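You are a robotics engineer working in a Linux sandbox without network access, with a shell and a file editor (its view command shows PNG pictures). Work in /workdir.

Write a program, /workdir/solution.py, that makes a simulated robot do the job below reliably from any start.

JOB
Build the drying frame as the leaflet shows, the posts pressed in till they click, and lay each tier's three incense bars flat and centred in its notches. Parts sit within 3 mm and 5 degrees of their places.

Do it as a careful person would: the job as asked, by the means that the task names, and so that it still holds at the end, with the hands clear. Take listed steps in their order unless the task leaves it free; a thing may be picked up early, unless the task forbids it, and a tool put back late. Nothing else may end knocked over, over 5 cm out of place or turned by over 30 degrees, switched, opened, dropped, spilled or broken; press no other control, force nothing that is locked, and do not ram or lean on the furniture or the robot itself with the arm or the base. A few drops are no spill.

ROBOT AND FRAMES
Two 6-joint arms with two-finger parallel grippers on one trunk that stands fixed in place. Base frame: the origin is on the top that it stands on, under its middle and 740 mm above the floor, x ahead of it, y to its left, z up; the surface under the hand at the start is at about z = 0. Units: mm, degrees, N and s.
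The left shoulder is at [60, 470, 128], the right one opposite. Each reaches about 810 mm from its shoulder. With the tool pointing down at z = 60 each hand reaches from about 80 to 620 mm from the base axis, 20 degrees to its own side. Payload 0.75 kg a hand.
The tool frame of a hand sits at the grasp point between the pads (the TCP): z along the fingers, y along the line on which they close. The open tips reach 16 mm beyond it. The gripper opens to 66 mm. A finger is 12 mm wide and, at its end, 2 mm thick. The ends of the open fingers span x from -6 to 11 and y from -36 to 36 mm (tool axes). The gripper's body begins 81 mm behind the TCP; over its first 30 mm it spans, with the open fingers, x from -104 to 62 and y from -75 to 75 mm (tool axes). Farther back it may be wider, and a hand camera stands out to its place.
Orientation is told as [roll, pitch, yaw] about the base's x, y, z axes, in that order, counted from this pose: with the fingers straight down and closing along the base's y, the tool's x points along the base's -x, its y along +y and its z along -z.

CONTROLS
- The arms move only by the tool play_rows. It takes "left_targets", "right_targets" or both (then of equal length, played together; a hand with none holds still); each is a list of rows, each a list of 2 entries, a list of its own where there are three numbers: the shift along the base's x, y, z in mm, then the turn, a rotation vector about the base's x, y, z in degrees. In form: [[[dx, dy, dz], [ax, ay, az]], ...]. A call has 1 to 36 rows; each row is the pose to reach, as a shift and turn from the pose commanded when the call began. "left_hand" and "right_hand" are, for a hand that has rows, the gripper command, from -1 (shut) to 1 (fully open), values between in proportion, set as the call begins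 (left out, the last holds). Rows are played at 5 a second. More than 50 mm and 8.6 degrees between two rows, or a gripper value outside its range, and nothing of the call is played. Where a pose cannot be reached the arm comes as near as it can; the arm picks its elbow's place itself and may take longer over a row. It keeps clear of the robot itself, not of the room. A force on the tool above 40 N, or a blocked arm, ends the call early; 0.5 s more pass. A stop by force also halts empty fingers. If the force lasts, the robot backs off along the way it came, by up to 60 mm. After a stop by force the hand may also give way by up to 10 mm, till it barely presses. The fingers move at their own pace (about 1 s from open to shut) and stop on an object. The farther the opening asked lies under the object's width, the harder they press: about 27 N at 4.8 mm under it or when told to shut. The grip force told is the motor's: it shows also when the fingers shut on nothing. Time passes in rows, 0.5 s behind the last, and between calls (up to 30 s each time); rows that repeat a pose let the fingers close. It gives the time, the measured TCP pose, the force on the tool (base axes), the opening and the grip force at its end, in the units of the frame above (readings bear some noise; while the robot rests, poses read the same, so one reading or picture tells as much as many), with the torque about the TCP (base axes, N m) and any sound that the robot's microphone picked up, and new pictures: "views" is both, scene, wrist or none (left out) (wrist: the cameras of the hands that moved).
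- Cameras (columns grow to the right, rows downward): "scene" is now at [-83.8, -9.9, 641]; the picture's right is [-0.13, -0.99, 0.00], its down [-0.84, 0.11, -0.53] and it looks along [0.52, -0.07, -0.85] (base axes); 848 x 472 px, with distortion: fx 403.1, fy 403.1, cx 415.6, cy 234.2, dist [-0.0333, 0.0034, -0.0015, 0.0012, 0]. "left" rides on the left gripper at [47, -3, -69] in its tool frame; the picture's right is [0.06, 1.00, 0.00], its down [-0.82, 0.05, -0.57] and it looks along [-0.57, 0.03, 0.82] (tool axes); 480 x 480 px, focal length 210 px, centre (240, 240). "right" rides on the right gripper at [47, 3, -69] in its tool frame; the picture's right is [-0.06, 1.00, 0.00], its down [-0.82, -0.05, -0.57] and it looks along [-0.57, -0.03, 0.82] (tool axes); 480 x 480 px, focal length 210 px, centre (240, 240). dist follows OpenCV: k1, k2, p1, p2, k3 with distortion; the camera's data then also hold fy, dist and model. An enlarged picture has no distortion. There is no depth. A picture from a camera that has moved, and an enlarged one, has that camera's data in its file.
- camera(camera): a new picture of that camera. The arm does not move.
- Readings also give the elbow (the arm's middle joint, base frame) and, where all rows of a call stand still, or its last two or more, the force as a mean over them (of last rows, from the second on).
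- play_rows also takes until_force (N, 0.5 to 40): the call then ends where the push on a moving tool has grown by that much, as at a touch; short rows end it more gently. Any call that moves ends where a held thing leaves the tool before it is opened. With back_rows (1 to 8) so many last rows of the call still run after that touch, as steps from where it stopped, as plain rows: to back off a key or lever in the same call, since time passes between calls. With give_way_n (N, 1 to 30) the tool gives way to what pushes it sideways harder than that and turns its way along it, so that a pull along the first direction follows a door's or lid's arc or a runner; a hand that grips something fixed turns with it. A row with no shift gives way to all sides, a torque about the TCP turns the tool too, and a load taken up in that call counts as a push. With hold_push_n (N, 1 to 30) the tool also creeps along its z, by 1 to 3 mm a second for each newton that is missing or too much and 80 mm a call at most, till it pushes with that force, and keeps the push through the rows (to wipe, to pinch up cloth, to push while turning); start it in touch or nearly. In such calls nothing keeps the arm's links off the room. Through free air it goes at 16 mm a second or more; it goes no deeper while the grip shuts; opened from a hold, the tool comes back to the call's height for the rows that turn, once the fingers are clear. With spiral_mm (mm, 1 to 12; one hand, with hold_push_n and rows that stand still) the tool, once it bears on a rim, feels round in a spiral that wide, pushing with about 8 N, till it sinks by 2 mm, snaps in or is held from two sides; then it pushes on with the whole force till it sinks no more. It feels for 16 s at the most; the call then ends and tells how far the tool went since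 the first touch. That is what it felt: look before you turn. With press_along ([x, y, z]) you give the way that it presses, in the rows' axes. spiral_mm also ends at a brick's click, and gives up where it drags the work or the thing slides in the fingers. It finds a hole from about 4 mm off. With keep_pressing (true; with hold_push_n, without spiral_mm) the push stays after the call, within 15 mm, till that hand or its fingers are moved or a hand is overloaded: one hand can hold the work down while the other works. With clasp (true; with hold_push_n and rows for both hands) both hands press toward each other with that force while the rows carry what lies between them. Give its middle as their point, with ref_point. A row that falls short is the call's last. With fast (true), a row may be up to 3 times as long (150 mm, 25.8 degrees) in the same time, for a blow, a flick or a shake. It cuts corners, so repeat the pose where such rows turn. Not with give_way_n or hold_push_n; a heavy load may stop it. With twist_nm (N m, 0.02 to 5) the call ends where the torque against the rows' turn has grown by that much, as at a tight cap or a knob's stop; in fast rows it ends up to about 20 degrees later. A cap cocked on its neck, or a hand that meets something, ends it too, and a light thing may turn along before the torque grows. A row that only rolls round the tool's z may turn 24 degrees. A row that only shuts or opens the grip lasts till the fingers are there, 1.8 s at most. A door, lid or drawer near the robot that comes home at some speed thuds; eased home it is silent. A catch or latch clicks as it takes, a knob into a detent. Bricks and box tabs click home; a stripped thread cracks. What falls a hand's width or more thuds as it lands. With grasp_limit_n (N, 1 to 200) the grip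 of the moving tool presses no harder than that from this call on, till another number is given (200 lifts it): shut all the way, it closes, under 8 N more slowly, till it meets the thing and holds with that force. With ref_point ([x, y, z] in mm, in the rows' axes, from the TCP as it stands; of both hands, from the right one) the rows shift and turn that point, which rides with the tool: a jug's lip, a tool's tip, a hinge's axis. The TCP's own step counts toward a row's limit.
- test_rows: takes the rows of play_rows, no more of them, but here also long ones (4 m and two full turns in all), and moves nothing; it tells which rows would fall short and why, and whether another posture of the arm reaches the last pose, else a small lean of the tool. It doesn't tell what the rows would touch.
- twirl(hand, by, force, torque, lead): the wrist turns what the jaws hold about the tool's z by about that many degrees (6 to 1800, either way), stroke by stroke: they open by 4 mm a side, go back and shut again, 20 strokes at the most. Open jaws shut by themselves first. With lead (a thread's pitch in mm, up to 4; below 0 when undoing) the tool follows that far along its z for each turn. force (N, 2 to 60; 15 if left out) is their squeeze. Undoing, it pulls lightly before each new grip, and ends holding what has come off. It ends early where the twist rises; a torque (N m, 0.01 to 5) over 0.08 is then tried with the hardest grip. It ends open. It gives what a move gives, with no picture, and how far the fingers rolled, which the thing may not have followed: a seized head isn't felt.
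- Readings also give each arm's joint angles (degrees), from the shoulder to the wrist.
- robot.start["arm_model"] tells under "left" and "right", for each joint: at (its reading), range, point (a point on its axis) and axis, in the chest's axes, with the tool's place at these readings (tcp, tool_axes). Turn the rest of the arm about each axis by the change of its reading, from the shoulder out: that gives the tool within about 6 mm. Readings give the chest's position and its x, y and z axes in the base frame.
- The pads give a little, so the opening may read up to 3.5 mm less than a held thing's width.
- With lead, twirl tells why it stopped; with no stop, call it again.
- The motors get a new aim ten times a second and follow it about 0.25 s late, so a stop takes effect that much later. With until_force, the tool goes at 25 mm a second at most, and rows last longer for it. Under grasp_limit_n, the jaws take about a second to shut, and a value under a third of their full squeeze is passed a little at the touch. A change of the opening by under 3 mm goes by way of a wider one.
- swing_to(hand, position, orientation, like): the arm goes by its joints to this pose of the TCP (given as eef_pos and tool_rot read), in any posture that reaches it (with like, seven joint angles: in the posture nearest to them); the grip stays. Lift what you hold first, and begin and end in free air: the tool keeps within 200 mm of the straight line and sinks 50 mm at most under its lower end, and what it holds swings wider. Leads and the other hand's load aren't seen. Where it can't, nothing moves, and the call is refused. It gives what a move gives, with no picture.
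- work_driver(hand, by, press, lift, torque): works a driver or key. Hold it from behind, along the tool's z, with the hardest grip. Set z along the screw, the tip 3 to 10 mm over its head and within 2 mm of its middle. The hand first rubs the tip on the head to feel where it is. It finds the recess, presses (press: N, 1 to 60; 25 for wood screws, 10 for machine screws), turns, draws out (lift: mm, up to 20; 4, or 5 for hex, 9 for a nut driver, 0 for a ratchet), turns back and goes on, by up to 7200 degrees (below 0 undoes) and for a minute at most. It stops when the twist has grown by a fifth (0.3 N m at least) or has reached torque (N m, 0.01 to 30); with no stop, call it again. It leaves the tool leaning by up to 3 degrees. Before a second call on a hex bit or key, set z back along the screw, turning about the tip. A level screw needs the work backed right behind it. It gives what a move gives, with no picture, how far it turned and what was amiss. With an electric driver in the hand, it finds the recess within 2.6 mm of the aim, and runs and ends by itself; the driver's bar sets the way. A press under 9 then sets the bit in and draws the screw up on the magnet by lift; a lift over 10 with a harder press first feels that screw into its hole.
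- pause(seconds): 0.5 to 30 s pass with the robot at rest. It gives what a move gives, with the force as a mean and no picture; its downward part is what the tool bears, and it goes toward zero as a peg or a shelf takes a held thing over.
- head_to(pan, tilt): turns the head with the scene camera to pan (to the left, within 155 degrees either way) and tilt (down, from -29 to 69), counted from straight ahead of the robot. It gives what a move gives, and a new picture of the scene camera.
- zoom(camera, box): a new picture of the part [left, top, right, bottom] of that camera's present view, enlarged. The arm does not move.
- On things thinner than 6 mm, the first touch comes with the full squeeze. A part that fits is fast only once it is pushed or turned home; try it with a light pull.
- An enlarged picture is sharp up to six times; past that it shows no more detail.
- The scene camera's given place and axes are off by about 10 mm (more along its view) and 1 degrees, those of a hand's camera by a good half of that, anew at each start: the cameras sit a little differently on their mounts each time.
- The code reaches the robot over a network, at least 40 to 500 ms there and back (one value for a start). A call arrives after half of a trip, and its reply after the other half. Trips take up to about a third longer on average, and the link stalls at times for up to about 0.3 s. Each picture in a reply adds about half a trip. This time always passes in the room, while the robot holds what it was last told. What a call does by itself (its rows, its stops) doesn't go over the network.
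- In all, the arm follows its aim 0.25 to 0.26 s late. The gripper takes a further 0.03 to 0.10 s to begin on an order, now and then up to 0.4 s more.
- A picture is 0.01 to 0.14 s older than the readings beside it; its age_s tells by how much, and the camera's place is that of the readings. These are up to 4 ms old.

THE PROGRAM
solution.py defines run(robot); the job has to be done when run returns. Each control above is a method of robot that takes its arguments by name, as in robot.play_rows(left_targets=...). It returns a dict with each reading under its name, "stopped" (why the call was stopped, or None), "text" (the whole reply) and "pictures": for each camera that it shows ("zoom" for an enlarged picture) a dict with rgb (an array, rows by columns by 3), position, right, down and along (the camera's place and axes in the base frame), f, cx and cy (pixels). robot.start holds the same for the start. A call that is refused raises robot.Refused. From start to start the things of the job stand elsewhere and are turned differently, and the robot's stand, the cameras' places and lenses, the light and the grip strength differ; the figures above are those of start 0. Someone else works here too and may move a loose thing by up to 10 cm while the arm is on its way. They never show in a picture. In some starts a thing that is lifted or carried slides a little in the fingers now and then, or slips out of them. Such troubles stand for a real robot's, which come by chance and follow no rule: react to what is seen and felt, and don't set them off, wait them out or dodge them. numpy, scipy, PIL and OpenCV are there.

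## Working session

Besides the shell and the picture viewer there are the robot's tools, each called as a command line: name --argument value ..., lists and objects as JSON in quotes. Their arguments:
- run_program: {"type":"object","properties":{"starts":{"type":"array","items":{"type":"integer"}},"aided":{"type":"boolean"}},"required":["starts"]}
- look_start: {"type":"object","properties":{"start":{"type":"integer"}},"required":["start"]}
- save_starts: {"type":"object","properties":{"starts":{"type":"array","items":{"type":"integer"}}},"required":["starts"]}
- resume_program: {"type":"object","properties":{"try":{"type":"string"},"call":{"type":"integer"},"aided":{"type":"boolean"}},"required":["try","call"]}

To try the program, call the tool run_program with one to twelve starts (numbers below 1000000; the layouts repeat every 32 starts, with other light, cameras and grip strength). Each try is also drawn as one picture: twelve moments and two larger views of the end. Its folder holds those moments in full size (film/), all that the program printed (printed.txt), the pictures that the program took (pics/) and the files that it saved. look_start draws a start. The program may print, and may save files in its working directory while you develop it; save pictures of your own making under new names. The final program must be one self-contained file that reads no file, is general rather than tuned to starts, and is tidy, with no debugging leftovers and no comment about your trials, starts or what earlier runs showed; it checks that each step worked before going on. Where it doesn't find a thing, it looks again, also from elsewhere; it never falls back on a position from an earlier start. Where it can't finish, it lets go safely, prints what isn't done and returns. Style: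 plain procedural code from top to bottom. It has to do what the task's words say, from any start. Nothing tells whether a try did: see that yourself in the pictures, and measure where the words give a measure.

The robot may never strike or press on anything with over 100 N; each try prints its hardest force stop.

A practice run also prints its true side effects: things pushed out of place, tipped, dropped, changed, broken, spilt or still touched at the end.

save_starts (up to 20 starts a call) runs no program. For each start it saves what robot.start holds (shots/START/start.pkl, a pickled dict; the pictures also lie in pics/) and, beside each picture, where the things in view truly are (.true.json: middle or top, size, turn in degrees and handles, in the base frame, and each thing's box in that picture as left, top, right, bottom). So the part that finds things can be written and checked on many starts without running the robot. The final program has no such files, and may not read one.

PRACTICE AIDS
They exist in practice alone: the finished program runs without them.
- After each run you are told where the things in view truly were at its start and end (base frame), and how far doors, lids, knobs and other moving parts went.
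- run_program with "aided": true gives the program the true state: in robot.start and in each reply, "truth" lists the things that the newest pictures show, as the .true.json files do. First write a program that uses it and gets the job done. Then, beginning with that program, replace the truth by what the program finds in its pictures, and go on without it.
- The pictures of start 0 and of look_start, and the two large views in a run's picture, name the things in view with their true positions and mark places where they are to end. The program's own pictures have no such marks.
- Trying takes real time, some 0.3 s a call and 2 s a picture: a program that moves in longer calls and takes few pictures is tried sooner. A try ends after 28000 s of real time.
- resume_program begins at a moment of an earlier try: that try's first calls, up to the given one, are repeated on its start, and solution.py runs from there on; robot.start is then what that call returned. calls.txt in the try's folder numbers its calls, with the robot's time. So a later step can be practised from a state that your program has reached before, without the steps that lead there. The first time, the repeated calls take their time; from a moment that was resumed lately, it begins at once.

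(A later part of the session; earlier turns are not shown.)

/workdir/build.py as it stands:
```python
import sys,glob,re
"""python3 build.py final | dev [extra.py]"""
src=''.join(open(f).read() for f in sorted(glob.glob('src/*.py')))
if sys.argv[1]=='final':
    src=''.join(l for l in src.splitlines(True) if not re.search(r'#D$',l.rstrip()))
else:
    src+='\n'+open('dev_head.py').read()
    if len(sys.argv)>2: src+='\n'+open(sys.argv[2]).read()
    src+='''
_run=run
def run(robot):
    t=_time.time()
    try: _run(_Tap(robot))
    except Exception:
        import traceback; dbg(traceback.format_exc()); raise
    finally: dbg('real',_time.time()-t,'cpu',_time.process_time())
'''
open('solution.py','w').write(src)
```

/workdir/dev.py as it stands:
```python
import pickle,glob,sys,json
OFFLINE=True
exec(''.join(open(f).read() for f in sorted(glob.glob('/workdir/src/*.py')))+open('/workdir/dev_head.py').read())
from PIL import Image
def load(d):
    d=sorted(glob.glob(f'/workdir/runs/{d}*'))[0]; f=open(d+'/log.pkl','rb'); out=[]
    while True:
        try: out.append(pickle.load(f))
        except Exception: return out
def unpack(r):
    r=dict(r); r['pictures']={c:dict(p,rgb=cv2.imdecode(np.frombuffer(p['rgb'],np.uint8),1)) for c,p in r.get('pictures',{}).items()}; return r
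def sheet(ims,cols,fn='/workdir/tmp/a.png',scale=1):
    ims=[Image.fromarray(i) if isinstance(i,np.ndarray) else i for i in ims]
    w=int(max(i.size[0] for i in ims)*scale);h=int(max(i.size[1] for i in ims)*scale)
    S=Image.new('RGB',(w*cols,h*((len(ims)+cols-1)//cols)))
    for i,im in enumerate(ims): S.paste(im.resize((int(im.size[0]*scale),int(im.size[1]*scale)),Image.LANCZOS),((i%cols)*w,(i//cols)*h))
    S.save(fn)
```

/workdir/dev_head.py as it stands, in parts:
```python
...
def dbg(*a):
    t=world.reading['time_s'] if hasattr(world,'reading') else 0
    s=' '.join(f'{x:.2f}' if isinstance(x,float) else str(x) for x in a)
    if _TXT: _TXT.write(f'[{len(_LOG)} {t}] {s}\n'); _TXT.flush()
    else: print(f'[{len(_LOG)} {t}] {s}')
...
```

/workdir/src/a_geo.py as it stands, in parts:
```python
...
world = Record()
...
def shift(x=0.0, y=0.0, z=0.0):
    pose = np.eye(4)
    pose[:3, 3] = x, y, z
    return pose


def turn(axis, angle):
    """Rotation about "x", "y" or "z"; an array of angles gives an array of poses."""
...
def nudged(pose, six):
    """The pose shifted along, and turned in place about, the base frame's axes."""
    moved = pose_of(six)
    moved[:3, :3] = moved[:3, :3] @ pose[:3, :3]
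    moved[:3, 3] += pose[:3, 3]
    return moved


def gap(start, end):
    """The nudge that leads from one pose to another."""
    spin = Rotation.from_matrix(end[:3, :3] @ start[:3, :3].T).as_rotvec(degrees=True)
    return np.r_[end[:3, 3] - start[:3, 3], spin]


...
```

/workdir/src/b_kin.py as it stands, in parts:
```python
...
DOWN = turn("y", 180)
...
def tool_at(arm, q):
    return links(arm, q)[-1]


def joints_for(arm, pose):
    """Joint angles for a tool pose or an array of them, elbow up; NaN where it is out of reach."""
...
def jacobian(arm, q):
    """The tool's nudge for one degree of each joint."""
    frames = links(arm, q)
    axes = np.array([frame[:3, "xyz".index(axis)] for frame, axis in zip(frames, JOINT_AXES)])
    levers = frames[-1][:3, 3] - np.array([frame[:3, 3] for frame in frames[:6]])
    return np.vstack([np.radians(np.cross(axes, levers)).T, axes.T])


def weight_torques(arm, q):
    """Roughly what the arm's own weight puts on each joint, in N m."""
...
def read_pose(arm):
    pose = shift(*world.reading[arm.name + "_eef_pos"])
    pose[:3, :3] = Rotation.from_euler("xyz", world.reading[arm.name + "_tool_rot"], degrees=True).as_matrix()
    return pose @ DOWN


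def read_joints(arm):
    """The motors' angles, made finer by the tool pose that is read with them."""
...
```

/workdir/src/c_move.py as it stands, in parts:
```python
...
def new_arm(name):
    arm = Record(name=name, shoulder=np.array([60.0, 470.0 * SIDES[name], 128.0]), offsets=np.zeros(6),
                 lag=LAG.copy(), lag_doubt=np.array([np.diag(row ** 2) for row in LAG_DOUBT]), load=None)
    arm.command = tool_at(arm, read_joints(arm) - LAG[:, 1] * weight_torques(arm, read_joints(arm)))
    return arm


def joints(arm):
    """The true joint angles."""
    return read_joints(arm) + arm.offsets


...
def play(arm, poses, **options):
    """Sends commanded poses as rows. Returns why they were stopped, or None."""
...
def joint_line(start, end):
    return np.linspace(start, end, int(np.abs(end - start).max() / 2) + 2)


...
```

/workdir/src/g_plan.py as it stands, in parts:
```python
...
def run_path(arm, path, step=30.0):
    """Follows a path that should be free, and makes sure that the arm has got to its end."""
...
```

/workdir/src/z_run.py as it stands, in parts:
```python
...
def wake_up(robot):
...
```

View /workdir/tmp/a.png

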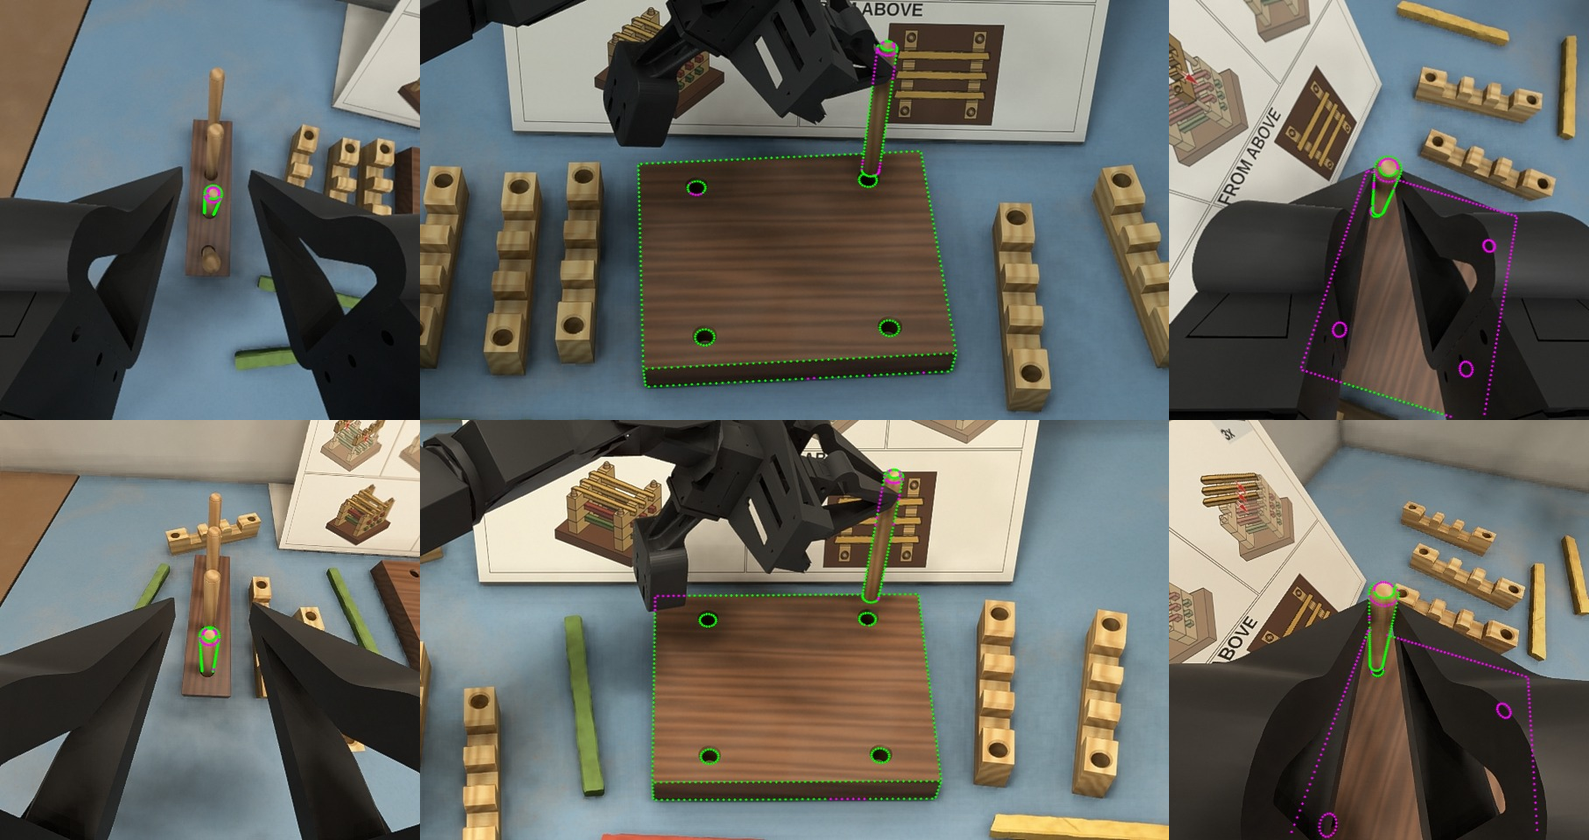

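```bash
cd /workdir && cat > t25.py <<'E'
exec(open('dev.py').read())
def series(run,name):
    L=load(run); world.reading=L[0][2]; arm=new_arm(name); out=[]
    for i,(n,k,r) in enumerate(L[1:],1):
        if n!='play_rows' or name+'_targets' not in k: continue
        rows=[nudged(arm.command,np.ravel(x)) for x in k[name+'_targets']]; arm.command=rows[-1]; world.reading=r
        q=read_joints(arm); qc=joints_for(arm,np.array(rows))
        J=jacobian(arm,q); w=np.r_[r[name+'_force'],r[name+'_wrist_torque']]
        tau=J[:3].T@w[:3]*180/np.pi/1000+J[3:].T@w[3:]
        out.append(Record(i=i,q=q,qc=qc,tau=tau,w=w,g=weight_torques(arm,q),J=J))
    return out
if __name__=='__main__':
  for run in ('010_start4','010_start17'):
    S=series(run,'left'); prev=S[0]
    for s in S:
        if s.i>=65 and len(s.qc)>2: print(s.i,len(s.qc),'dq',s.q-prev.q,'q-push',s.q-s.qc[-2],'q-c',s.q-s.qc[-1],'tau',s.tau)
        prev=s
    print(s.q,s.g)
E
python3 t25.py
```

```text
66 7 dq [-0.16 -0.1   2.27 -0.77 -1.52  1.02] q-push [ 0.33  0.79  0.34 -0.08  0.16 -0.05] q-c [ 0.04  1.32  0.51 -0.12  0.08  0.26] tau [ 0.14 -0.66 -0.75 -0.04 -0.42  0.02]
67 5 dq [-0.26  0.07 -0.04  0.37  0.06 -0.41] q-push [0.15 0.81 0.67 0.11 0.02 0.21] q-c [-0.16  1.34  0.5   0.13  0.1  -0.06] tau [ 0.16  0.46  0.47  0.09  0.21 -0.01]
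70 5 dq [ 0.16  0.08 -0.6   0.39  0.65 -0.21] q-push [-0.37  0.69  0.35  0.39  0.57  0.06] q-c [-0.06  1.22  0.16  0.43  0.66 -0.21] tau [-0.41  0.44  0.96  0.03  0.72  0.01]
71 6 dq [-0.14  0.38 -0.03 -0.31 -0.49  0.11] q-push [ 0.12  1.02 -0.07  0.2   0.31 -0.37] q-c [-0.18  1.56  0.08  0.18  0.28 -0.12] tau [ 0.33 -0.07 -0.05  0.09 -0.04  0.02]
72 5 dq [ 0.11 -0.1   0.82 -0.02 -0.49  0.3 ] q-push [-0.38  2.04  0.67  0.13 -0.18 -0.08] q-c [-0.08  1.5   0.84  0.15 -0.21  0.17] tau [ 0.22  0.63  0.38  0.03  0.08 -0.05]
73 6 dq [-0.06 -0.04  0.4  -0.07 -0.33 -0.1 ] q-push [ 0.16  2.05  1.45  0.04 -0.63  0.34] q-c [-0.13  1.5   1.32  0.07 -0.61  0.11] tau [ 0.42  0.7   0.03  0.12 -0.3   0.01]
74 6 dq [-0.   -0.   -0.67  0.25  0.76 -0.3 ] q-push [-0.14  2.07  1.05  0.26 -0.11  0.08] q-c [-0.14  1.51  0.81  0.3  -0.   -0.17] tau [0.32 0.47 0.32 0.12 0.08 0.01]
75 8 dq [ 0.1   0.18  1.57 -0.94 -1.85  1.21] q-push [-0.34  0.87  0.53  0.16 -0.03 -0.29] q-c [-0.04  1.45  0.79  0.13 -0.14 -0.05] tau [ 0.17  0.19 -0.23 -0.08 -0.29 -0.08]
76 6 dq [-0.02  0.04  0.2  -0.14 -0.19  0.39] q-push [ 0.23  0.82  0.32  0.23  0.23 -0.2 ] q-c [-0.06  1.4   0.58  0.2   0.12  0.04] tau [-0.   -0.9  -0.83 -0.15 -0.34 -0.04]
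77 7 dq [-0.03  0.05  0.36 -0.2  -0.35  0.48] q-push [ 0.2   0.77  0.28  0.24  0.33 -0.02] q-c [-0.09  1.35  0.54  0.21  0.22  0.22] tau [-0.58 -0.44 -0.05 -0.12  0.24 -0.03]
78 7 dq [-0.06  0.06  0.36  0.04 -0.45  0.11] q-push [ 0.14  0.73  0.25  0.49  0.32 -0.21] q-c [-0.15  1.3   0.51  0.46  0.21  0.03] tau [-0.29 -0.17  0.23 -0.    0.25  0.04]
79 7 dq [ 0.11  0.11  0.2  -0.35 -0.42 -0.01] q-push [-0.34  0.73  0.08  0.36  0.33 -0.52] q-c [-0.04  1.3   0.34  0.33  0.23 -0.28] tau [-0.14 -0.89 -0.77 -0.18 -0.27 -0.04]
80 8 dq [-0.05 -0.02  0.4  -0.64 -0.86  0.84] q-push [ 0.19  0.59  0.12 -0.05 -0.1   0.02] q-c [-0.1   1.17  0.38 -0.08 -0.21  0.26] tau [ 0.34 -1.53 -1.03 -0.09 -0.36 -0.01]
81 8 dq [-0.01 -0.05  0.27 -0.03 -0.3  -0.08] q-push [ 0.19  0.42  0.04  0.08  0.03 -0.13] q-c [-0.1   0.99  0.3   0.11 -0.08 -0.13] tau [ 0.23 -3.   -1.71 -0.21 -0.3  -0.01]
82 9 dq [-0.01 -0.04  0.13 -0.08 -0.21  0.29] q-push [ 0.17  0.25 -0.16  0.28  0.24 -0.37] q-c [-0.12  0.82  0.1   0.25  0.13 -0.14] tau [-0.32 -2.46 -1.15 -0.29 -0.13 -0.01]
83 9 dq [-0.03 -0.02  0.29 -0.33 -0.68  0.17] q-push [-0.15  0.09 -0.19  0.18 -0.03 -0.51] q-c [-0.15  0.67  0.07  0.15 -0.14 -0.27] tau [-0.83 -3.55 -1.88 -0.46 -0.33  0.01]
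84 10 dq [ 0.06  0.03  0.09 -0.51 -0.21  0.71] q-push [-0.38 -0.02 -0.42 -0.1   0.16 -0.1 ] q-c [-0.09  0.56 -0.16 -0.13  0.05  0.14] tau [ 0.37 -5.27 -3.07 -0.45 -0.74 -0.02]
85 10 dq [-0.03 -0.12  0.42 -0.17 -0.68 -0.1 ] q-push [ 0.17 -0.28 -0.3  -0.1  -0.12 -0.51] q-c [-0.12  0.29 -0.04 -0.07 -0.23 -0.27] tau [-0.37 -5.99 -3.3  -0.57 -0.53 -0.01]
86 11 dq [-0.04 -0.12  0.48 -0.32 -0.83  0.39] q-push [-0.16 -0.55 -0.12 -0.18 -0.56 -0.43] q-c [-0.16  0.02  0.14 -0.15 -0.67 -0.19] tau [-0.11 -5.37 -3.01 -0.53 -0.65 -0.  ]
87 11 dq [ 0.12 -0.06  0.19 -0.71 -0.02  0.91] q-push [-0.33 -0.76 -0.2  -0.65 -0.41  0.17] q-c [-0.04 -0.19  0.06 -0.62 -0.3   0.41] tau [-0.   -6.06 -3.47 -0.6  -0.72 -0.08]
88 12 dq [-0.05 -0.09  0.42 -0.3  -0.78  0.08] q-push [ 0.2  -1.02 -0.06 -0.71 -0.59  0.42] q-c [-0.09 -0.45  0.2  -0.68 -0.69  0.18] tau [ 0.24 -6.49 -3.56 -0.62 -0.76 -0.09]
89 13 dq [-0.01  0.23 -0.3  -0.19 -0.1   0.31] q-push [ 0.19 -0.95 -0.61 -0.66 -0.52 -0.06] q-c [-0.1  -0.38 -0.35 -0.63 -0.41  0.17] tau [-0.24 -7.43 -4.05 -0.73 -0.71 -0.03]
90 13 dq [-0.05  0.13 -0.09  0.13 -0.27 -0.16] q-push [ 0.14 -0.99 -0.96 -0.28 -0.41 -0.54] q-c [-0.15 -0.42 -0.7  -0.25 -0.3  -0.31] tau [ 0.53 -8.43 -4.94 -0.76 -1.22 -0.07]
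[ -47.65   48.09   51.22  -27.98   39.54 -138.28] [ 0.    9.2   3.91  0.18  0.36 -0.  ]
67 7 dq [-0.01  0.02  3.7  -0.59 -3.12  0.69] q-push [ 0.11  2.51  0.17  0.24 -0.11 -0.17] q-c [-0.15  2.08  0.44  0.13 -0.13  0.15] tau [ 0.14 -0.34 -1.02 -0.06 -0.85 -0.01]
68 7 dq [-0.   -0.6   0.47  0.27 -0.22 -0.5 ] q-push [ 0.11  2.18  0.6   0.24 -0.41  0.04] q-c [-0.15  1.71  0.87  0.33 -0.39 -0.25] tau [-0.27 -0.25 -1.25 -0.16 -1.1  -0.02]
69 6 dq [-0.01 -0.17 -0.11 -0.06 -0.03  0.31] q-push [ 0.11  2.05  1.08  0.27 -0.59 -0.24] q-c [-0.16  1.57  0.82  0.27 -0.52  0.04] tau [ 0.08 -0.23 -1.   -0.05 -0.88 -0.04]
72 9 dq [-0.08 -0.57  2.87 -0.19 -2.64  0.78] q-push [ 0.17  1.76  0.69 -0.17 -0.26  0.01] q-c [-0.1   1.28  0.99 -0.07 -0.39  0.28] tau [-0.18 -0.83 -0.86 -0.16 -0.41 -0.02]
73 7 dq [-0.06 -0.04  0.13  0.17  0.03  0.03] q-push [0.11 0.72 0.32 0.06 0.29 0.43] q-c [-0.16  1.2   0.62  0.16  0.17  0.17] tau [-0.51  0.62  1.2  -0.04  0.87  0.01]
74 8 dq [ 0.    0.07  0.29 -0.07 -0.28 -0.18] q-push [-0.16  0.74  0.12  0.06  0.53  0.12] q-c [-0.16  1.22  0.42  0.16  0.41 -0.14] tau [-1.11  0.57  1.22 -0.15  0.87  0.02]
75 8 dq [-0.    0.03  0.4  -0.07 -0.64  0.07] q-push [-0.16  0.72  0.06  0.06  0.41 -0.47] q-c [-0.16  1.19  0.36  0.16  0.29 -0.21] tau [ 0.35 -0.19  0.05  0.09  0.15 -0.02]
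76 8 dq [-0.02  0.07  0.26 -0.02 -0.42  0.03] q-push [-0.18  0.72 -0.14  0.11  0.5  -0.58] q-c [-0.18  1.2   0.16  0.21  0.38 -0.31] tau [ 0.19  0.28  0.37  0.1   0.22 -0.01]
77 8 dq [ 0.08 -0.02  0.83 -0.33 -0.77  0.5 ] q-push [-0.37  0.63  0.24 -0.16  0.23 -0.21] q-c [-0.1   1.11  0.54 -0.06  0.11  0.05] tau [ 0.03 -2.03 -0.95 -0.14 -0.07  0.04]
78 8 dq [-0.05 -0.09  0.32  0.04 -0.61 -0.14] q-push [ 0.12  0.46  0.13 -0.04  0.12  0.04] q-c [-0.15  0.93  0.43  0.05 -0.   -0.22] tau [ 0.13 -2.41 -0.95 -0.14  0.07 -0.  ]
79 9 dq [-0.03 -0.07  0.22  0.07 -0.5   0.08] q-push [-0.18  0.31 -0.07  0.1   0.12 -0.54] q-c [-0.18  0.78  0.23  0.2  -0.01 -0.28] tau [ 0.27 -2.12 -0.63 -0.17  0.25 -0.07]
80 9 dq [ 0.01 -0.19  0.47 -0.19 -0.57  0.14] q-push [-0.17  0.02 -0.   -0.01  0.03 -0.54] q-c [-0.17  0.5   0.3   0.09 -0.09 -0.27] tau [-0.28 -3.13 -1.86 -0.3  -0.44 -0.01]
81 10 dq [ 0.05 -0.03  0.27 -0.41 -0.65  0.6 ] q-push [-0.12 -0.1  -0.13 -0.35 -0.14 -0.08] q-c [-0.12  0.37  0.17 -0.25 -0.26  0.19] tau [ 0.19 -4.19 -2.32 -0.31 -0.42 -0.03]
82 10 dq [-0.01 -0.01  0.12 -0.01 -0.3  -0.12] q-push [ 0.14 -0.22 -0.39 -0.28  0.04  0.19] q-c [-0.12  0.25 -0.09 -0.18 -0.08 -0.07] tau [-0.32 -5.23 -2.88 -0.5  -0.36 -0.08]
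83 11 dq [ 0.01 -0.02  0.12 -0.08 -0.17  0.22] q-push [ 0.15 -0.36 -0.65 -0.29  0.34 -0.25] q-c [-0.12  0.12 -0.35 -0.19  0.21  0.01] tau [ 0.28 -4.42 -1.85 -0.22  0.05  0.01]
84 12 dq [-0.01 -0.07  0.32 -0.12 -0.79 -0.11] q-push [ 0.14 -0.55 -0.69 -0.32  0.02  0.03] q-c [-0.13 -0.07 -0.39 -0.22 -0.1  -0.24] tau [ 0.11 -6.84 -3.76 -0.45 -0.54 -0.02]
85 12 dq [-0.02 -0.09  0.31 -0.08 -0.47  0.31] q-push [ 0.12 -0.77 -0.73 -0.32  0.02 -0.33] q-c [-0.15 -0.29 -0.43 -0.22 -0.11 -0.06] tau [-0.19 -7.41 -4.29 -0.67 -0.8  -0.09]
86 13 dq [ 0.04 -0.19  0.58 -0.38 -0.76  0.42] q-push [-0.11 -1.08 -0.5  -0.62 -0.29 -0.05] q-c [-0.11 -0.6  -0.2  -0.52 -0.41  0.22] tau [-0.54 -8.22 -4.38 -0.67 -0.59 -0.03]
87 13 dq [-0.07 -0.09  0.3   0.08 -0.5  -0.44] q-push [ 0.09 -1.3  -0.53 -0.45 -0.34 -0.09] q-c [-0.18 -0.82 -0.23 -0.35 -0.46 -0.36] tau [-0.41 -7.67 -4.25 -0.7  -0.79 -0.12]
[ -50.27   41.72   54.81  -15.11   51.41 -154.04] [0.   8.72 3.82 0.12 0.29 0.  ]
```

```bash
cd /workdir && cat > e2.py <<'E'
def run(robot):
    wake_up(robot)
    arm=world.arms[0]
    q0=np.array([-40.,35,55,-28,40,-138])
    run_path(arm,joint_line(joints(arm),q0))
    qc=joints_for(arm,arm.command)
    for j,step,n,rows in ((5,0.1,22,1),(4,0.1,18,1),(2,0.1,18,1),(1,-0.15,14,1),(5,-0.1,16,4)):
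        for i in range(n):
            qc[j]+=step
            play(arm,[tool_at(arm,qc)]*rows)
            dbg(j,read_joints(arm)-qc,read_joints(arm)-q0)
E
python3 build.py dev e2.py
```

```text
(no output)
```

run_program --starts '[4]'

```text
start 4: the program ran to its end; ended at 101 s after 92 calls; force stops 0; side effects: none; picture: runs/011_start4/film.png
truly, at the start (base frame, mm): drying frame base middle [416.0, -33.0, 12.0], turned -87.0 degrees; notched rail middle [419.0, 108.0, 14.0], turned 0.0 degrees; notched rail middle [381.0, -186.0, 14.0], turned -2.0 degrees; fresh pine bar middle [65.0, 154.0, 6.0], turned -58.0 degrees; fresh pine bar middle [223.0, 164.0, 6.0], turned -73.0 degrees; fresh pine bar middle [289.0, 149.0, 6.0], turned -91.0 degrees; notched rail middle [410.0, 152.0, 14.0], turned 0.0 degrees; notched rail middle [110.0, -178.0, 14.0], turned 66.0 degrees; fresh rose bar middle [155.0, 7.0, 6.0], turned -83.0 degrees; fresh rose bar middle [245.0, -54.0, 6.0], turned -91.0 degrees; fresh rose bar middle [276.0, -32.0, 6.0], turned -90.0 degrees; notched rail middle [416.0, 208.0, 14.0], turned 178.0 degrees; notched rail middle [414.0, -274.0, 14.0], turned -172.0 degrees; fresh sandalwood bar middle [193.0, -267.0, 6.0], turned -102.0 degrees; fresh sandalwood bar middle [294.0, -352.0, 6.0], turned -82.0 degrees; fresh sandalwood bar middle [473.0, -387.0, 6.0], turned -177.0 degrees
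truly, at the end (base frame, mm): drying frame base middle [416.0, -33.0, 12.0], turned -87.0 degrees; notched rail middle [419.0, 108.0, 14.0], turned 0.0 degrees; notched rail middle [381.0, -186.0, 14.0], turned -2.0 degrees; fresh pine bar middle [65.0, 154.0, 6.0], turned -58.0 degrees; fresh pine bar middle [223.0, 164.0, 6.0], turned -73.0 degrees; fresh pine bar middle [289.0, 149.0, 6.0], turned -91.0 degrees; notched rail middle [410.0, 152.0, 14.0], turned 0.0 degrees; notched rail middle [110.0, -178.0, 14.0], turned 66.0 degrees; fresh rose bar middle [155.0, 7.0, 6.0], turned -83.0 degrees; fresh rose bar middle [245.0, -54.0, 6.0], turned -91.0 degrees; fresh rose bar middle [276.0, -32.0, 6.0], turned -90.0 degrees; notched rail middle [416.0, 208.0, 14.0], turned 178.0 degrees; notched rail middle [414.0, -274.0, 14.0], turned -172.0 degrees; fresh sandalwood bar middle [193.0, -267.0, 6.0], turned -102.0 degrees; fresh sandalwood bar middle [294.0, -352.0, 6.0], turned -82.0 degrees; fresh sandalwood bar middle [473.0, -387.0, 6.0], turned -177.0 degrees
```

```bash
cd /workdir && cut -d']' -f2- runs/011_start4/dbg.txt | tr -s ' '
```

```text
 5 [-0.17 1.13 0.56 0.03 0.12 -0.05] [-0.1 -0.09 -0. -0.2 -0.28 0.11]
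 5 [-0.16 1.15 0.52 0.03 0.17 -0.15] [-0.09 -0.07 -0.04 -0.2 -0.23 0.11]
 5 [-0.16 1.15 0.52 0.03 0.17 -0.25] [-0.09 -0.07 -0.04 -0.2 -0.23 0.11]
 5 [-0.16 1.15 0.52 0.03 0.17 -0.35] [-0.09 -0.07 -0.04 -0.2 -0.23 0.11]
 5 [-0.19 1.14 0.56 0.22 -0.11 -0.21] [-0.11 -0.08 -0. -0.02 -0.51 0.35]
 5 [-0.19 1.15 0.55 0.23 -0.12 -0.28] [-0.11 -0.06 -0.01 0. -0.52 0.38]
 5 [-0.18 1.15 0.56 0.24 -0.12 -0.38] [-0.11 -0.07 0. 0. -0.52 0.38]
 5 [-0.19 1.16 0.55 0.23 -0.12 -0.48] [-0.11 -0.06 -0. 0. -0.52 0.38]
 5 [-0.18 1.15 0.56 0.24 -0.12 -0.58] [-0.11 -0.07 0. 0. -0.52 0.38]
 5 [-0.18 1.15 0.57 0.24 -0.12 -0.68] [-0.11 -0.06 0.01 0. -0.52 0.38]
 5 [-0.18 1.16 0.55 0.31 -0.02 -0.77] [-0.11 -0.06 -0.01 0.08 -0.41 0.39]
 5 [-0.18 1.16 0.56 0.14 -0. 0.11] [-0.1 -0.05 -0. -0.09 -0.4 1.37]
 5 [-0.17 1.16 0.52 0.14 0.08 0.04] [-0.1 -0.05 -0.03 -0.1 -0.32 1.4 ]
 5 [-0.17 1.17 0.51 0.14 0.07 -0.06] [-0.09 -0.05 -0.05 -0.1 -0.33 1.4 ]
 5 [-0.17 1.19 0.47 0.14 0.1 -0.17] [-0.09 -0.03 -0.09 -0.09 -0.3 1.39]
 5 [-0.15 1.18 0.47 0.11 0.1 -0.2 ] [-0.07 -0.03 -0.09 -0.12 -0.29 1.46]
 5 [-0.15 1.19 0.46 0.11 0.07 -0.31] [-0.08 -0.02 -0.1 -0.12 -0.33 1.45]
 5 [-0.15 1.16 0.47 0.35 0.32 -0.41] [-0.08 -0.05 -0.09 0.11 -0.08 1.45]
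 5 [-0.13 1.17 0.42 0.34 0.4 -0.48] [-0.06 -0.05 -0.14 0.11 -0. 1.48]
 5 [-0.14 1.17 0.41 0.34 0.39 -0.58] [-0.06 -0.04 -0.15 0.11 -0.01 1.48]
 5 [-0.13 1.2 0.35 0.32 0.4 -0.69] [-0.06 -0.02 -0.21 0.09 -0. 1.47]
 5 [-0.14 1.18 0.38 0.32 0.35 -0.79] [-0.06 -0.03 -0.18 0.09 -0.05 1.47]
 4 [-0.14 1.17 0.39 0.34 0.22 -0.8 ] [-0.07 -0.04 -0.17 0.11 -0.08 1.46]
 4 [-0.14 1.18 0.35 0.62 0.2 -0.8 ] [-0.06 -0.03 -0.21 0.39 0. 1.46]
 4 [-0.15 1.19 0.34 0.62 0.1 -0.8 ] [-0.07 -0.03 -0.22 0.39 -0. 1.46]
 4 [-0.14 1.18 0.35 0.62 0. -0.8 ] [-0.06 -0.03 -0.21 0.39 0. 1.46]
 4 [-0.14 1.19 0.35 0.62 -0.1 -0.8 ] [-0.06 -0.03 -0.21 0.39 0. 1.46]
 4 [-0.14 1.19 0.35 0.62 -0.2 -0.8 ] [-0.06 -0.03 -0.21 0.39 0. 1.46]
 4 [-0.12 1.2 0.37 0.34 0.4 -0.49] [-0.05 -0.02 -0.19 0.1 0.7 1.77]
 4 [-0.12 1.21 0.32 0.34 0.33 -0.49] [-0.04 -0. -0.24 0.11 0.74 1.77]
 4 [-0.11 1.23 0.28 0.34 0.28 -0.49] [-0.03 0.01 -0.28 0.11 0.78 1.77]
 4 [-0.11 1.22 0.27 0.34 0.18 -0.5 ] [-0.03 0. -0.29 0.11 0.79 1.76]
 4 [-0.11 1.21 0.27 0.34 0.09 -0.5 ] [-0.03 -0. -0.29 0.11 0.79 1.76]
 4 [-0.11 1.23 0.26 0.33 0.11 -0.37] [-0.03 0.01 -0.3 0.1 0.91 1.89]
 4 [-0.13 1.25 0.19 0.45 0.3 -0.46] [-0.05 0.03 -0.37 0.22 1.2 1.8 ]
 4 [-0.12 1.25 0.17 0.45 0.19 -0.46] [-0.05 0.04 -0.39 0.22 1.2 1.8 ]
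 4 [-0.12 1.25 0.17 0.45 0.09 -0.46] [-0.05 0.04 -0.39 0.22 1.2 1.8 ]
 4 [-0.12 1.28 -0.05 0.7 0.62 -0.59] [-0.05 0.06 -0.61 0.46 1.82 1.67]
 4 [-0.13 1.3 -0.11 0.7 0.54 -0.6 ] [-0.05 0.09 -0.67 0.47 1.85 1.66]
 4 [-0.12 1.31 -0.13 0.7 0.44 -0.6 ] [-0.05 0.09 -0.69 0.46 1.84 1.66]
 2 [-0.13 1.31 -0.23 0.72 0.44 -0.66] [-0.05 0.09 -0.69 0.49 1.84 1.6 ]
 2 [-0.1 1.32 -0.34 0.62 0.32 -0.58] [-0.03 0.1 -0.7 0.39 1.72 1.68]
 2 [-0.11 1.32 -0.41 0.63 0.31 -0.61] [-0.03 0.1 -0.67 0.4 1.71 1.65]
 2 [-0.11 1.3 -0.46 0.63 0.28 -0.6 ] [-0.04 0.09 -0.62 0.39 1.68 1.66]
 2 [-0.11 1.29 -0.24 0.43 0.09 -0.38] [-0.03 0.08 -0.3 0.19 1.49 1.88]
 2 [-0.11 1.29 -0.19 0.33 0.13 -0.29] [-0.03 0.07 -0.15 0.09 1.53 1.97]
 2 [-0.11 1.3 -0.31 0.33 0.23 -0.28] [-0.03 0.09 -0.17 0.1 1.63 1.98]
 2 [-0.1 1.31 -0.26 0.16 0.21 -0.16] [-0.03 0.09 -0.02 -0.07 1.61 2.1 ]
 2 [-0.11 1.29 -0.18 0.12 0.21 -0.09] [-0.04 0.08 0.16 -0.12 1.61 2.17]
 2 [-0.1 1.31 -0.27 0.06 0.21 -0.06] [-0.03 0.09 0.17 -0.18 1.61 2.2 ]
 2 [-0.09 1.28 -0.3 0.02 0.24 -0.01] [-0.02 0.07 0.24 -0.22 1.64 2.25]
 2 [-0.09 1.31 -0.26 -0.05 0.21 0.05] [-0.02 0.09 0.38 -0.28 1.61 2.31]
 2 [-0.09 1.28 0.08 0.19 -0.06 -0.1 ] [-0.02 0.06 0.82 -0.04 1.34 2.16]
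 2 [-0.09 1.31 -0.06 0.2 0.18 -0.12] [-0.02 0.09 0.78 -0.03 1.59 2.14]
 2 [-0.08 1.33 -0.2 0.22 0.51 -0.1 ] [-0.01 0.11 0.74 -0.01 1.92 2.16]
 2 [-0.08 1.34 -0.3 0.24 0.5 -0.08] [-0.01 0.12 0.74 0. 1.9 2.18]
 2 [-0.08 1.31 -0.32 0.21 0.31 -0.1 ] [-0.01 0.1 0.82 -0.02 1.71 2.16]
 2 [-0.08 1.3 -0.34 0.13 0.17 -0.09] [-0.01 0.09 0.9 -0.11 1.57 2.17]
 1 [-0.08 1.47 -0.34 0.13 0.21 -0.08] [-0. 0.1 0.9 -0.1 1.61 2.18]
 1 [-0.12 1.63 -0.36 0.23 0.28 -0.09] [-0.04 0.12 0.88 -0. 1.68 2.17]
 1 [-0.1 1.79 -0.37 0.32 0.51 -0.16] [-0.03 0.13 0.87 0.09 1.91 2.1 ]
 1 [-0.08 1.94 -0.39 0.44 0.93 -0.28] [-0. 0.12 0.85 0.2 2.33 1.98]
 1 [-0.09 2.08 -0.06 0.44 -0.11 -0.36] [-0.01 0.11 1.18 0.2 1.29 1.9 ]
 1 [-0.09 2.23 -0.07 0.44 -0. -0.35] [-0.02 0.11 1.17 0.2 1.4 1.91]
 1 [-0.1 2.35 -0.09 0.63 0.27 -0.57] [-0.02 0.09 1.15 0.39 1.67 1.69]
 1 [-0.1 2.48 -0.09 0.63 0.27 -0.58] [-0.03 0.07 1.15 0.39 1.68 1.68]
 1 [-0.1 2.6 -0.1 0.61 0.53 -0.57] [-0.03 0.03 1.14 0.38 1.93 1.69]
 1 [-0.11 2.52 -0.06 0.04 0. -0.08] [-0.04 -0.2 1.18 -0.2 1.4 2.18]
 1 [-0.12 2.65 -0.06 0.04 0.01 -0.09] [-0.04 -0.22 1.18 -0.2 1.41 2.17]
 1 [-0.09 2.79 -0.12 0.13 0.41 -0.07] [-0.01 -0.22 1.12 -0.1 1.81 2.19]
 1 [-0.11 2.83 -0.14 0.28 0.62 -0.2 ] [-0.03 -0.34 1.1 0.05 2.02 2.06]
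 1 [-0.1 2.66 -0.14 0.33 0.2 -0.27] [-0.02 -0.66 1.1 0.09 1.6 1.99]
 5 [-0.09 2.6 -0.15 0.23 0.32 -0.17] [-0.02 -0.71 1.09 -0.01 1.73 1.99]
 5 [-0.11 2.53 -0.12 0.21 0.3 -0.12] [-0.04 -0.79 1.12 -0.02 1.7 1.94]
 5 [-0.09 2.52 -0.13 0.32 0.13 -0.16] [-0.01 -0.79 1.11 0.09 1.53 1.8 ]
 5 [-0.09 2.48 -0.11 0.32 0.14 -0.07] [-0.02 -0.84 1.13 0.09 1.54 1.79]
 5 [-0.09 2.4 -0.05 0.34 0.11 0.02] [-0.02 -0.92 1.19 0.11 1.51 1.78]
 5 [-0.09 2.37 -0.05 0.34 0.13 0.12] [-0.01 -0.95 1.19 0.11 1.53 1.78]
 5 [-0.09 2.35 -0.03 0.33 0.11 -0.08] [-0.01 -0.97 1.21 0.1 1.51 1.48]
 5 [-0.09 2.31 -0.03 0.46 0.1 -0.28] [-0.02 -1. 1.21 0.23 1.5 1.18]
 5 [-0.09 2.3 -0.06 0.46 0.12 -0.15] [-0.02 -1.02 1.18 0.22 1.53 1.21]
 5 [-0.1 2.29 -0.12 0.49 0.14 -0.09] [-0.02 -1.02 1.12 0.26 1.54 1.17]
 5 [-0.11 2.24 -0.1 0.52 0.12 -0.01] [-0.03 -1.08 1.14 0.29 1.52 1.15]
 5 [-0.1 2.22 -0.11 0.5 0.02 -0.19] [-0.02 -1.09 1.13 0.27 1.43 0.87]
 5 [-0.1 2.19 -0.07 0.5 0.01 -0.17] [-0.02 -1.13 1.17 0.27 1.41 0.79]
 5 [-0.1 2.16 -0.04 0.51 0.01 -0.07] [-0.03 -1.16 1.2 0.27 1.41 0.79]
 5 [-0.11 2.14 -0.04 0.51 0.02 0.03] [-0.03 -1.17 1.2 0.27 1.42 0.79]
 5 [-0.1 2.12 -0.01 0.42 0.03 -0.39] [-0.02 -1.19 1.23 0.19 1.43 0.27]
 real 114.42 cpu 1.93
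```

```bash
cd /workdir && cat > t26.py <<'E'
exec(open('dev.py').read())
L=load('011_start4'); world.reading=L[0][2]; arm=new_arm('left'); prev=None
print(L[6][2]['text'][:900])
for i,(n,k,r) in enumerate(L[1:],1):
    if n!='play_rows' or 'left_targets' not in k: continue
    arm.command=nudged(arm.command,np.ravel(k['left_targets'][-1])); world.reading=r
    P=read_pose(arm); R=Rotation.from_matrix(arm.command[:3,:3])
    if prev is not None and i<46:
        g=gap(prev,P); np.set_printoptions(precision=3)
        print(i,g[:3].round(1),g[3:].round(1),'tool',(P[:3,:3].T@g[3:]).round(1),'eul',Rotation.from_matrix((arm.command@inv(DOWN))[:3,:3]).as_euler('xyz',degrees=True).round(2),'quat',R.as_quat(canonical=True),'rv',R.as_rotvec())
    prev=P
E
python3 t26.py | tr -s ' '
```

```text
time_s: 16.6
left_eef_pos: [537.1, -10.5, 228.1]
left_tool_rot: [-10.5, 55.1, 105.7]
left_force: [-1.0, 0.9, 0.2]
left_wrist_torque: [-0.03, 0.01, 0.03]
left_width: 65.9
left_finger_force: 0.0
left_joint angles: [40.1, 34.9, 0.0, 55.0, 28.2, 39.8, 137.9]
left_elbow: [229.3, 327.5, 338.1]
right_eef_pos: [289.2, -399.6, 274.1]
right_tool_rot: [-0.1, 0.4, 0.0]
right_force: [-0.4, -0.9, 0.1]
right_wrist_torque: [0.02, 0.0, 0.03]
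right_width: 66.0
right_finger_force: 0.0
right_joint angles: [17.0, -21.7, 0.0, 103.1, 0.1, 99.0, 16.9]
right_elbow: [7.5, -486.7, 426.9]
left joints allow a turn about the tool's z of: [310.0, -30.0]
chest position: [0.1, -0.0, 128.0]
chest axes: [[1.0, 0.0, 0.0], [0.0, 1.0, 0.0], [0.0, 0.0, 1.0]]
head pan, tilt: [-0.1, 64.1]
4 [ 248.1 -410.3 -46.3] [-57.5 29.3 101.2] tool [ 58. 29.5 -100.9] eul [-12.25 56.63 104.55] quat [ 0.723 -0.496 0.431 0.214] rv [ 2.006 -1.375 1.194]
5 [-0.1 0. 0. ] [0. 0. 0.] tool [0. 0. 0.] eul [-12.4 56.61 104.37] quat [ 0.723 -0.496 0.431 0.214] rv [ 2.006 -1.377 1.195]
6 [0.1 0. 0. ] [0. 0. 0.] tool [0. 0. 0.] eul [-12.55 56.59 104.19] quat [ 0.722 -0.497 0.431 0.214] rv [ 2.005 -1.379 1.196]
7 [0. 0. 0.] [0. 0. 0.] tool [0. 0. 0.] eul [-12.7 56.57 104.01] quat [ 0.722 -0.497 0.431 0.213] rv [ 2.004 -1.381 1.197]
8 [0. 0. 0.] [0. 0. 0.] tool [0. 0. 0.] eul [-12.85 56.55 103.84] quat [ 0.722 -0.498 0.431 0.213] rv [ 2.003 -1.383 1.197]
9 [0.6 0. 0.3] [ 0.1 -0.4 0.1] tool [0.3 0.1 0.3] eul [-12.99 56.53 103.66] quat [ 0.721 -0.499 0.431 0.212] rv [ 2.002 -1.385 1.198]
10 [ 0.1 0. -0.1] [ 0. -0.1 -0. ] tool [0. 0. 0.1] eul [-13.14 56.5 103.48] quat [ 0.721 -0.499 0.432 0.212] rv [ 2.002 -1.387 1.199]
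11 [ 0. 0.1 -0.1] [0. 0. 0.] tool [0. 0. 0.] eul [-13.29 56.48 103.31] quat [ 0.72 -0.5 0.432 0.212] rv [ 2.001 -1.389 1.2 ]
12 [ 0. -0.1 0. ] [0. 0. 0.] tool [0. 0. 0.] eul [-13.43 56.46 103.13] quat [ 0.72 -0.501 0.432 0.211] rv [ 2. -1.391 1.2 ]
13 [0. 0.1 0. ] [0. 0. 0.] tool [0. 0. 0.] eul [-13.58 56.43 102.96] quat [ 0.719 -0.501 0.432 0.211] rv [ 1.999 -1.393 1.201]
14 [ 0. 0. -0.1] [0. 0. 0.] tool [0. 0. 0.] eul [-13.73 56.41 102.78] quat [ 0.719 -0.502 0.432 0.211] rv [ 1.998 -1.395 1.202]
15 [-0.1 0.1 -0.2] [ 0.1 0. -0.1] tool [-0.1 -0.1 0.1] eul [-13.87 56.39 102.6 ] quat [ 0.719 -0.502 0.433 0.21 ] rv [ 1.998 -1.397 1.203]
16 [-0.2 -0.2 0. ] [ 0.3 -0.6 -0.5] tool [-0. -0. 0.8] eul [-14.02 56.36 102.43] quat [ 0.718 -0.503 0.433 0.21 ] rv [ 1.997 -1.399 1.203]
17 [-0.1 0. 0.1] [ 0. -0. -0.1] tool [-0.1 0. 0.1] eul [-14.16 56.34 102.25] quat [ 0.718 -0.504 0.433 0.209] rv [ 1.996 -1.401 1.204]
18 [0.1 0. 0.1] [0. 0. 0.] tool [0. 0. 0.] eul [-14.31 56.31 102.08] quat [ 0.717 -0.504 0.433 0.209] rv [ 1.995 -1.403 1.205]
19 [0. 0. 0.] [0. 0. 0.] tool [0. 0. 0.] eul [-14.46 56.29 101.91] quat [ 0.717 -0.505 0.433 0.209] rv [ 1.994 -1.405 1.206]
20 [0.1 0.1 0.1] [0. 0. 0.] tool [0. 0. 0.] eul [-14.6 56.26 101.73] quat [ 0.716 -0.506 0.433 0.208] rv [ 1.993 -1.407 1.206]
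21 [0. 0. 0.] [-0.1 -0.1 0.1] tool [ 0.1 0.1 -0. ] eul [-14.75 56.24 101.56] quat [ 0.716 -0.506 0.434 0.208] rv [ 1.993 -1.409 1.207]
22 [-0.4 0.5 -0.5] [ 0.4 0. -0.1] tool [-0.1 -0.4 0.2] eul [-14.89 56.21 101.38] quat [ 0.715 -0.507 0.434 0.207] rv [ 1.992 -1.411 1.208]
23 [0.1 0.1 0.1] [ 0. 0. -0.1] tool [-0.1 0. 0.1] eul [-15.03 56.19 101.21] quat [ 0.715 -0.507 0.434 0.207] rv [ 1.991 -1.413 1.209]
24 [ 0. -0.1 0.1] [0. 0. 0.] tool [0. 0. 0.] eul [-15.18 56.16 101.04] quat [ 0.715 -0.508 0.434 0.207] rv [ 1.99 -1.415 1.209]
25 [0.1 0. 0.1] [-0.1 -0. 0. ] tool [ 0. 0.1 -0. ] eul [-15.32 56.13 100.86] quat [ 0.714 -0.509 0.434 0.206] rv [ 1.989 -1.417 1.21 ]
26 [0. 0. 0.1] [0. 0. 0.] tool [0. 0. 0.] eul [-15.47 56.11 100.69] quat [ 0.714 -0.509 0.435 0.206] rv [ 1.989 -1.419 1.211]
27 [0. 0. 0.1] [ 0. -0.1 0.1] tool [ 0.1 -0. 0. ] eul [-15.37 56.04 100.72] quat [ 0.714 -0.51 0.434 0.206] rv [ 1.989 -1.42 1.209]
28 [ 0.3 0.4 -0.3] [ 0.2 -0.1 -0.1] tool [ 0.1 -0.2 0.2] eul [-15.27 55.97 100.76] quat [ 0.714 -0.51 0.433 0.206] rv [ 1.989 -1.421 1.207]
29 [ 0. -0.1 0. ] [0. 0. 0.] tool [0. 0. 0.] eul [-15.17 55.9 100.79] quat [ 0.714 -0.511 0.432 0.206] rv [ 1.989 -1.422 1.204]
30 [0. 0.1 0. ] [0. 0. 0.] tool [0. 0. 0.] eul [-15.07 55.83 100.82] quat [ 0.714 -0.511 0.432 0.206] rv [ 1.99 -1.423 1.202]
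31 [ 0. 0. -0.1] [0. 0. 0.] tool [0. 0. 0.] eul [-14.98 55.76 100.86] quat [ 0.714 -0.511 0.431 0.207] rv [ 1.99 -1.424 1.2 ]
32 [0. 0. 0.] [0. 0. 0.] tool [0. 0. 0.] eul [-14.88 55.69 100.89] quat [ 0.715 -0.512 0.43 0.207] rv [ 1.99 -1.425 1.198]
33 [-2. 0.1 -1.6] [ 0.3 0.4 -0.5] tool [-0.6 -0.4 0.1] eul [-14.78 55.62 100.92] quat [ 0.715 -0.512 0.429 0.207] rv [ 1.99 -1.426 1.196]
34 [0. 0. 0.1] [0. 0. 0.] tool [0. 0. 0.] eul [-14.69 55.55 100.95] quat [ 0.715 -0.512 0.429 0.207] rv [ 1.991 -1.427 1.193]
35 [0.1 0. 0.1] [0. 0. 0.] tool [0. 0. 0.] eul [-14.59 55.48 100.99] quat [ 0.715 -0.513 0.428 0.207] rv [ 1.991 -1.428 1.191]
36 [0. 0. 0.1] [0. 0. 0.] tool [0. 0. 0.] eul [-14.5 55.42 101.02] quat [ 0.715 -0.513 0.427 0.207] rv [ 1.991 -1.429 1.189]
37 [0. 0. 0.1] [0. 0. 0.] tool [0. 0. 0.] eul [-14.4 55.35 101.05] quat [ 0.715 -0.514 0.426 0.207] rv [ 1.992 -1.43 1.187]
38 [-0.3 0. -0.4] [ 0.1 0. -0.2] tool [-0.2 -0.1 0.1] eul [-14.3 55.28 101.08] quat [ 0.715 -0.514 0.425 0.207] rv [ 1.992 -1.431 1.185]
39 [-0.6 0.1 -0.5] [ 0.2 0.1 -0.1] tool [-0.1 -0.2 0. ] eul [-14.21 55.21 101.11] quat [ 0.716 -0.514 0.425 0.207] rv [ 1.992 -1.432 1.182]
40 [0.1 0. 0.1] [0. 0. 0.] tool [0. 0. 0.] eul [-14.11 55.14 101.14] quat [ 0.716 -0.515 0.424 0.208] rv [ 1.992 -1.433 1.18 ]
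41 [0. 0. 0.] [0. 0. 0.] tool [0. 0. 0.] eul [-14.02 55.07 101.17] quat [ 0.716 -0.515 0.423 0.208] rv [ 1.993 -1.434 1.178]
42 [-0.9 0.4 -0.2] [ 0.4 0.3 -0.2] tool [-0.3 -0.4 0.1] eul [-13.93 55. 101.2 ] quat [ 0.716 -0.516 0.422 0.208] rv [ 1.993 -1.435 1.176]
43 [ 0. -0.1 0.1] [0. 0. 0.] tool [0. 0. 0.] eul [-13.83 54.93 101.23] quat [ 0.716 -0.516 0.422 0.208] rv [ 1.993 -1.436 1.174]
44 [0.1 0. 0.1] [0. 0. 0.] tool [0. 0. 0.] eul [-13.74 54.86 101.26] quat [ 0.716 -0.516 0.421 0.208] rv [ 1.993 -1.437 1.172]
45 [0. 0. 0.] [0. 0. 0.] tool [0. 0. 0.] eul [-13.63 54.78 101.35] quat [ 0.717 -0.516 0.42 0.208] rv [ 1.995 -1.438 1.169]
```

```bash
cd /workdir && cat > e2.py <<'E'
def run(robot):
    wake_up(robot)
    arm=world.arms[0]
    P0=shift(330,330,200)@DOWN
    run_path(arm,joint_line(joints(arm),joints_for(arm,P0)))
    for tag,P,ax,n in (('yaw',P0,'z',32),('roll',P0,'x',24),('gen',shift(330,330,200)@turn('z',40)@turn('y',-25)@DOWN,'z',40)):
        run_path(arm,joint_line(joints(arm),joints_for(arm,P)))
        for i in range(n):
            T=nudged(P,np.r_[0,0,0,np.eye(3)['xyz'.index(ax)]*0.1*i]); qc=joints_for(arm,T)
            play(arm,[tool_at(arm,qc+[1.2,-2.2,-1.5,2,-2,2])]*2+[tool_at(arm,qc+np.array([1.2,-2.2,-1.5,2,-2,2])*f) for f in (.5,.2)]+[T]*3)
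            dbg(tag,i,gap(T,read_pose(arm)),read_joints(arm)-qc)
E
python3 build.py dev e2.py
```

```text
(no output)
```

run_program --starts '[4]'

```text
start 4: the program ran to its end; ended at 215 s after 103 calls; force stops 0; side effects: none; picture: runs/012_start4/film.png
truly, at the start (base frame, mm): drying frame base middle [416.0, -33.0, 12.0], turned -87.0 degrees; notched rail middle [419.0, 108.0, 14.0], turned 0.0 degrees; notched rail middle [381.0, -186.0, 14.0], turned -2.0 degrees; fresh pine bar middle [65.0, 154.0, 6.0], turned -58.0 degrees; fresh pine bar middle [223.0, 164.0, 6.0], turned -73.0 degrees; fresh pine bar middle [289.0, 149.0, 6.0], turned -91.0 degrees; notched rail middle [410.0, 152.0, 14.0], turned 0.0 degrees; notched rail middle [110.0, -178.0, 14.0], turned 66.0 degrees; fresh rose bar middle [155.0, 7.0, 6.0], turned -83.0 degrees; fresh rose bar middle [245.0, -54.0, 6.0], turned -91.0 degrees; fresh rose bar middle [276.0, -32.0, 6.0], turned -90.0 degrees; notched rail middle [416.0, 208.0, 14.0], turned 178.0 degrees; notched rail middle [414.0, -274.0, 14.0], turned -172.0 degrees; fresh sandalwood bar middle [193.0, -267.0, 6.0], turned -102.0 degrees; fresh sandalwood bar middle [294.0, -352.0, 6.0], turned -82.0 degrees; fresh sandalwood bar middle [473.0, -387.0, 6.0], turned -177.0 degrees
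truly, at the end (base frame, mm): drying frame base middle [416.0, -33.0, 12.0], turned -87.0 degrees; notched rail middle [419.0, 108.0, 14.0], turned 0.0 degrees; notched rail middle [381.0, -186.0, 14.0], turned -2.0 degrees; fresh pine bar middle [65.0, 154.0, 6.0], turned -58.0 degrees; fresh pine bar middle [223.0, 164.0, 6.0], turned -73.0 degrees; fresh pine bar middle [289.0, 149.0, 6.0], turned -91.0 degrees; notched rail middle [410.0, 152.0, 14.0], turned 0.0 degrees; notched rail middle [110.0, -178.0, 14.0], turned 66.0 degrees; fresh rose bar middle [155.0, 7.0, 6.0], turned -83.0 degrees; fresh rose bar middle [245.0, -54.0, 6.0], turned -91.0 degrees; fresh rose bar middle [276.0, -32.0, 6.0], turned -90.0 degrees; notched rail middle [416.0, 208.0, 14.0], turned 178.0 degrees; notched rail middle [414.0, -274.0, 14.0], turned -172.0 degrees; fresh sandalwood bar middle [193.0, -267.0, 6.0], turned -102.0 degrees; fresh sandalwood bar middle [294.0, -352.0, 6.0], turned -82.0 degrees; fresh sandalwood bar middle [473.0, -387.0, 6.0], turned -177.0 degrees
```

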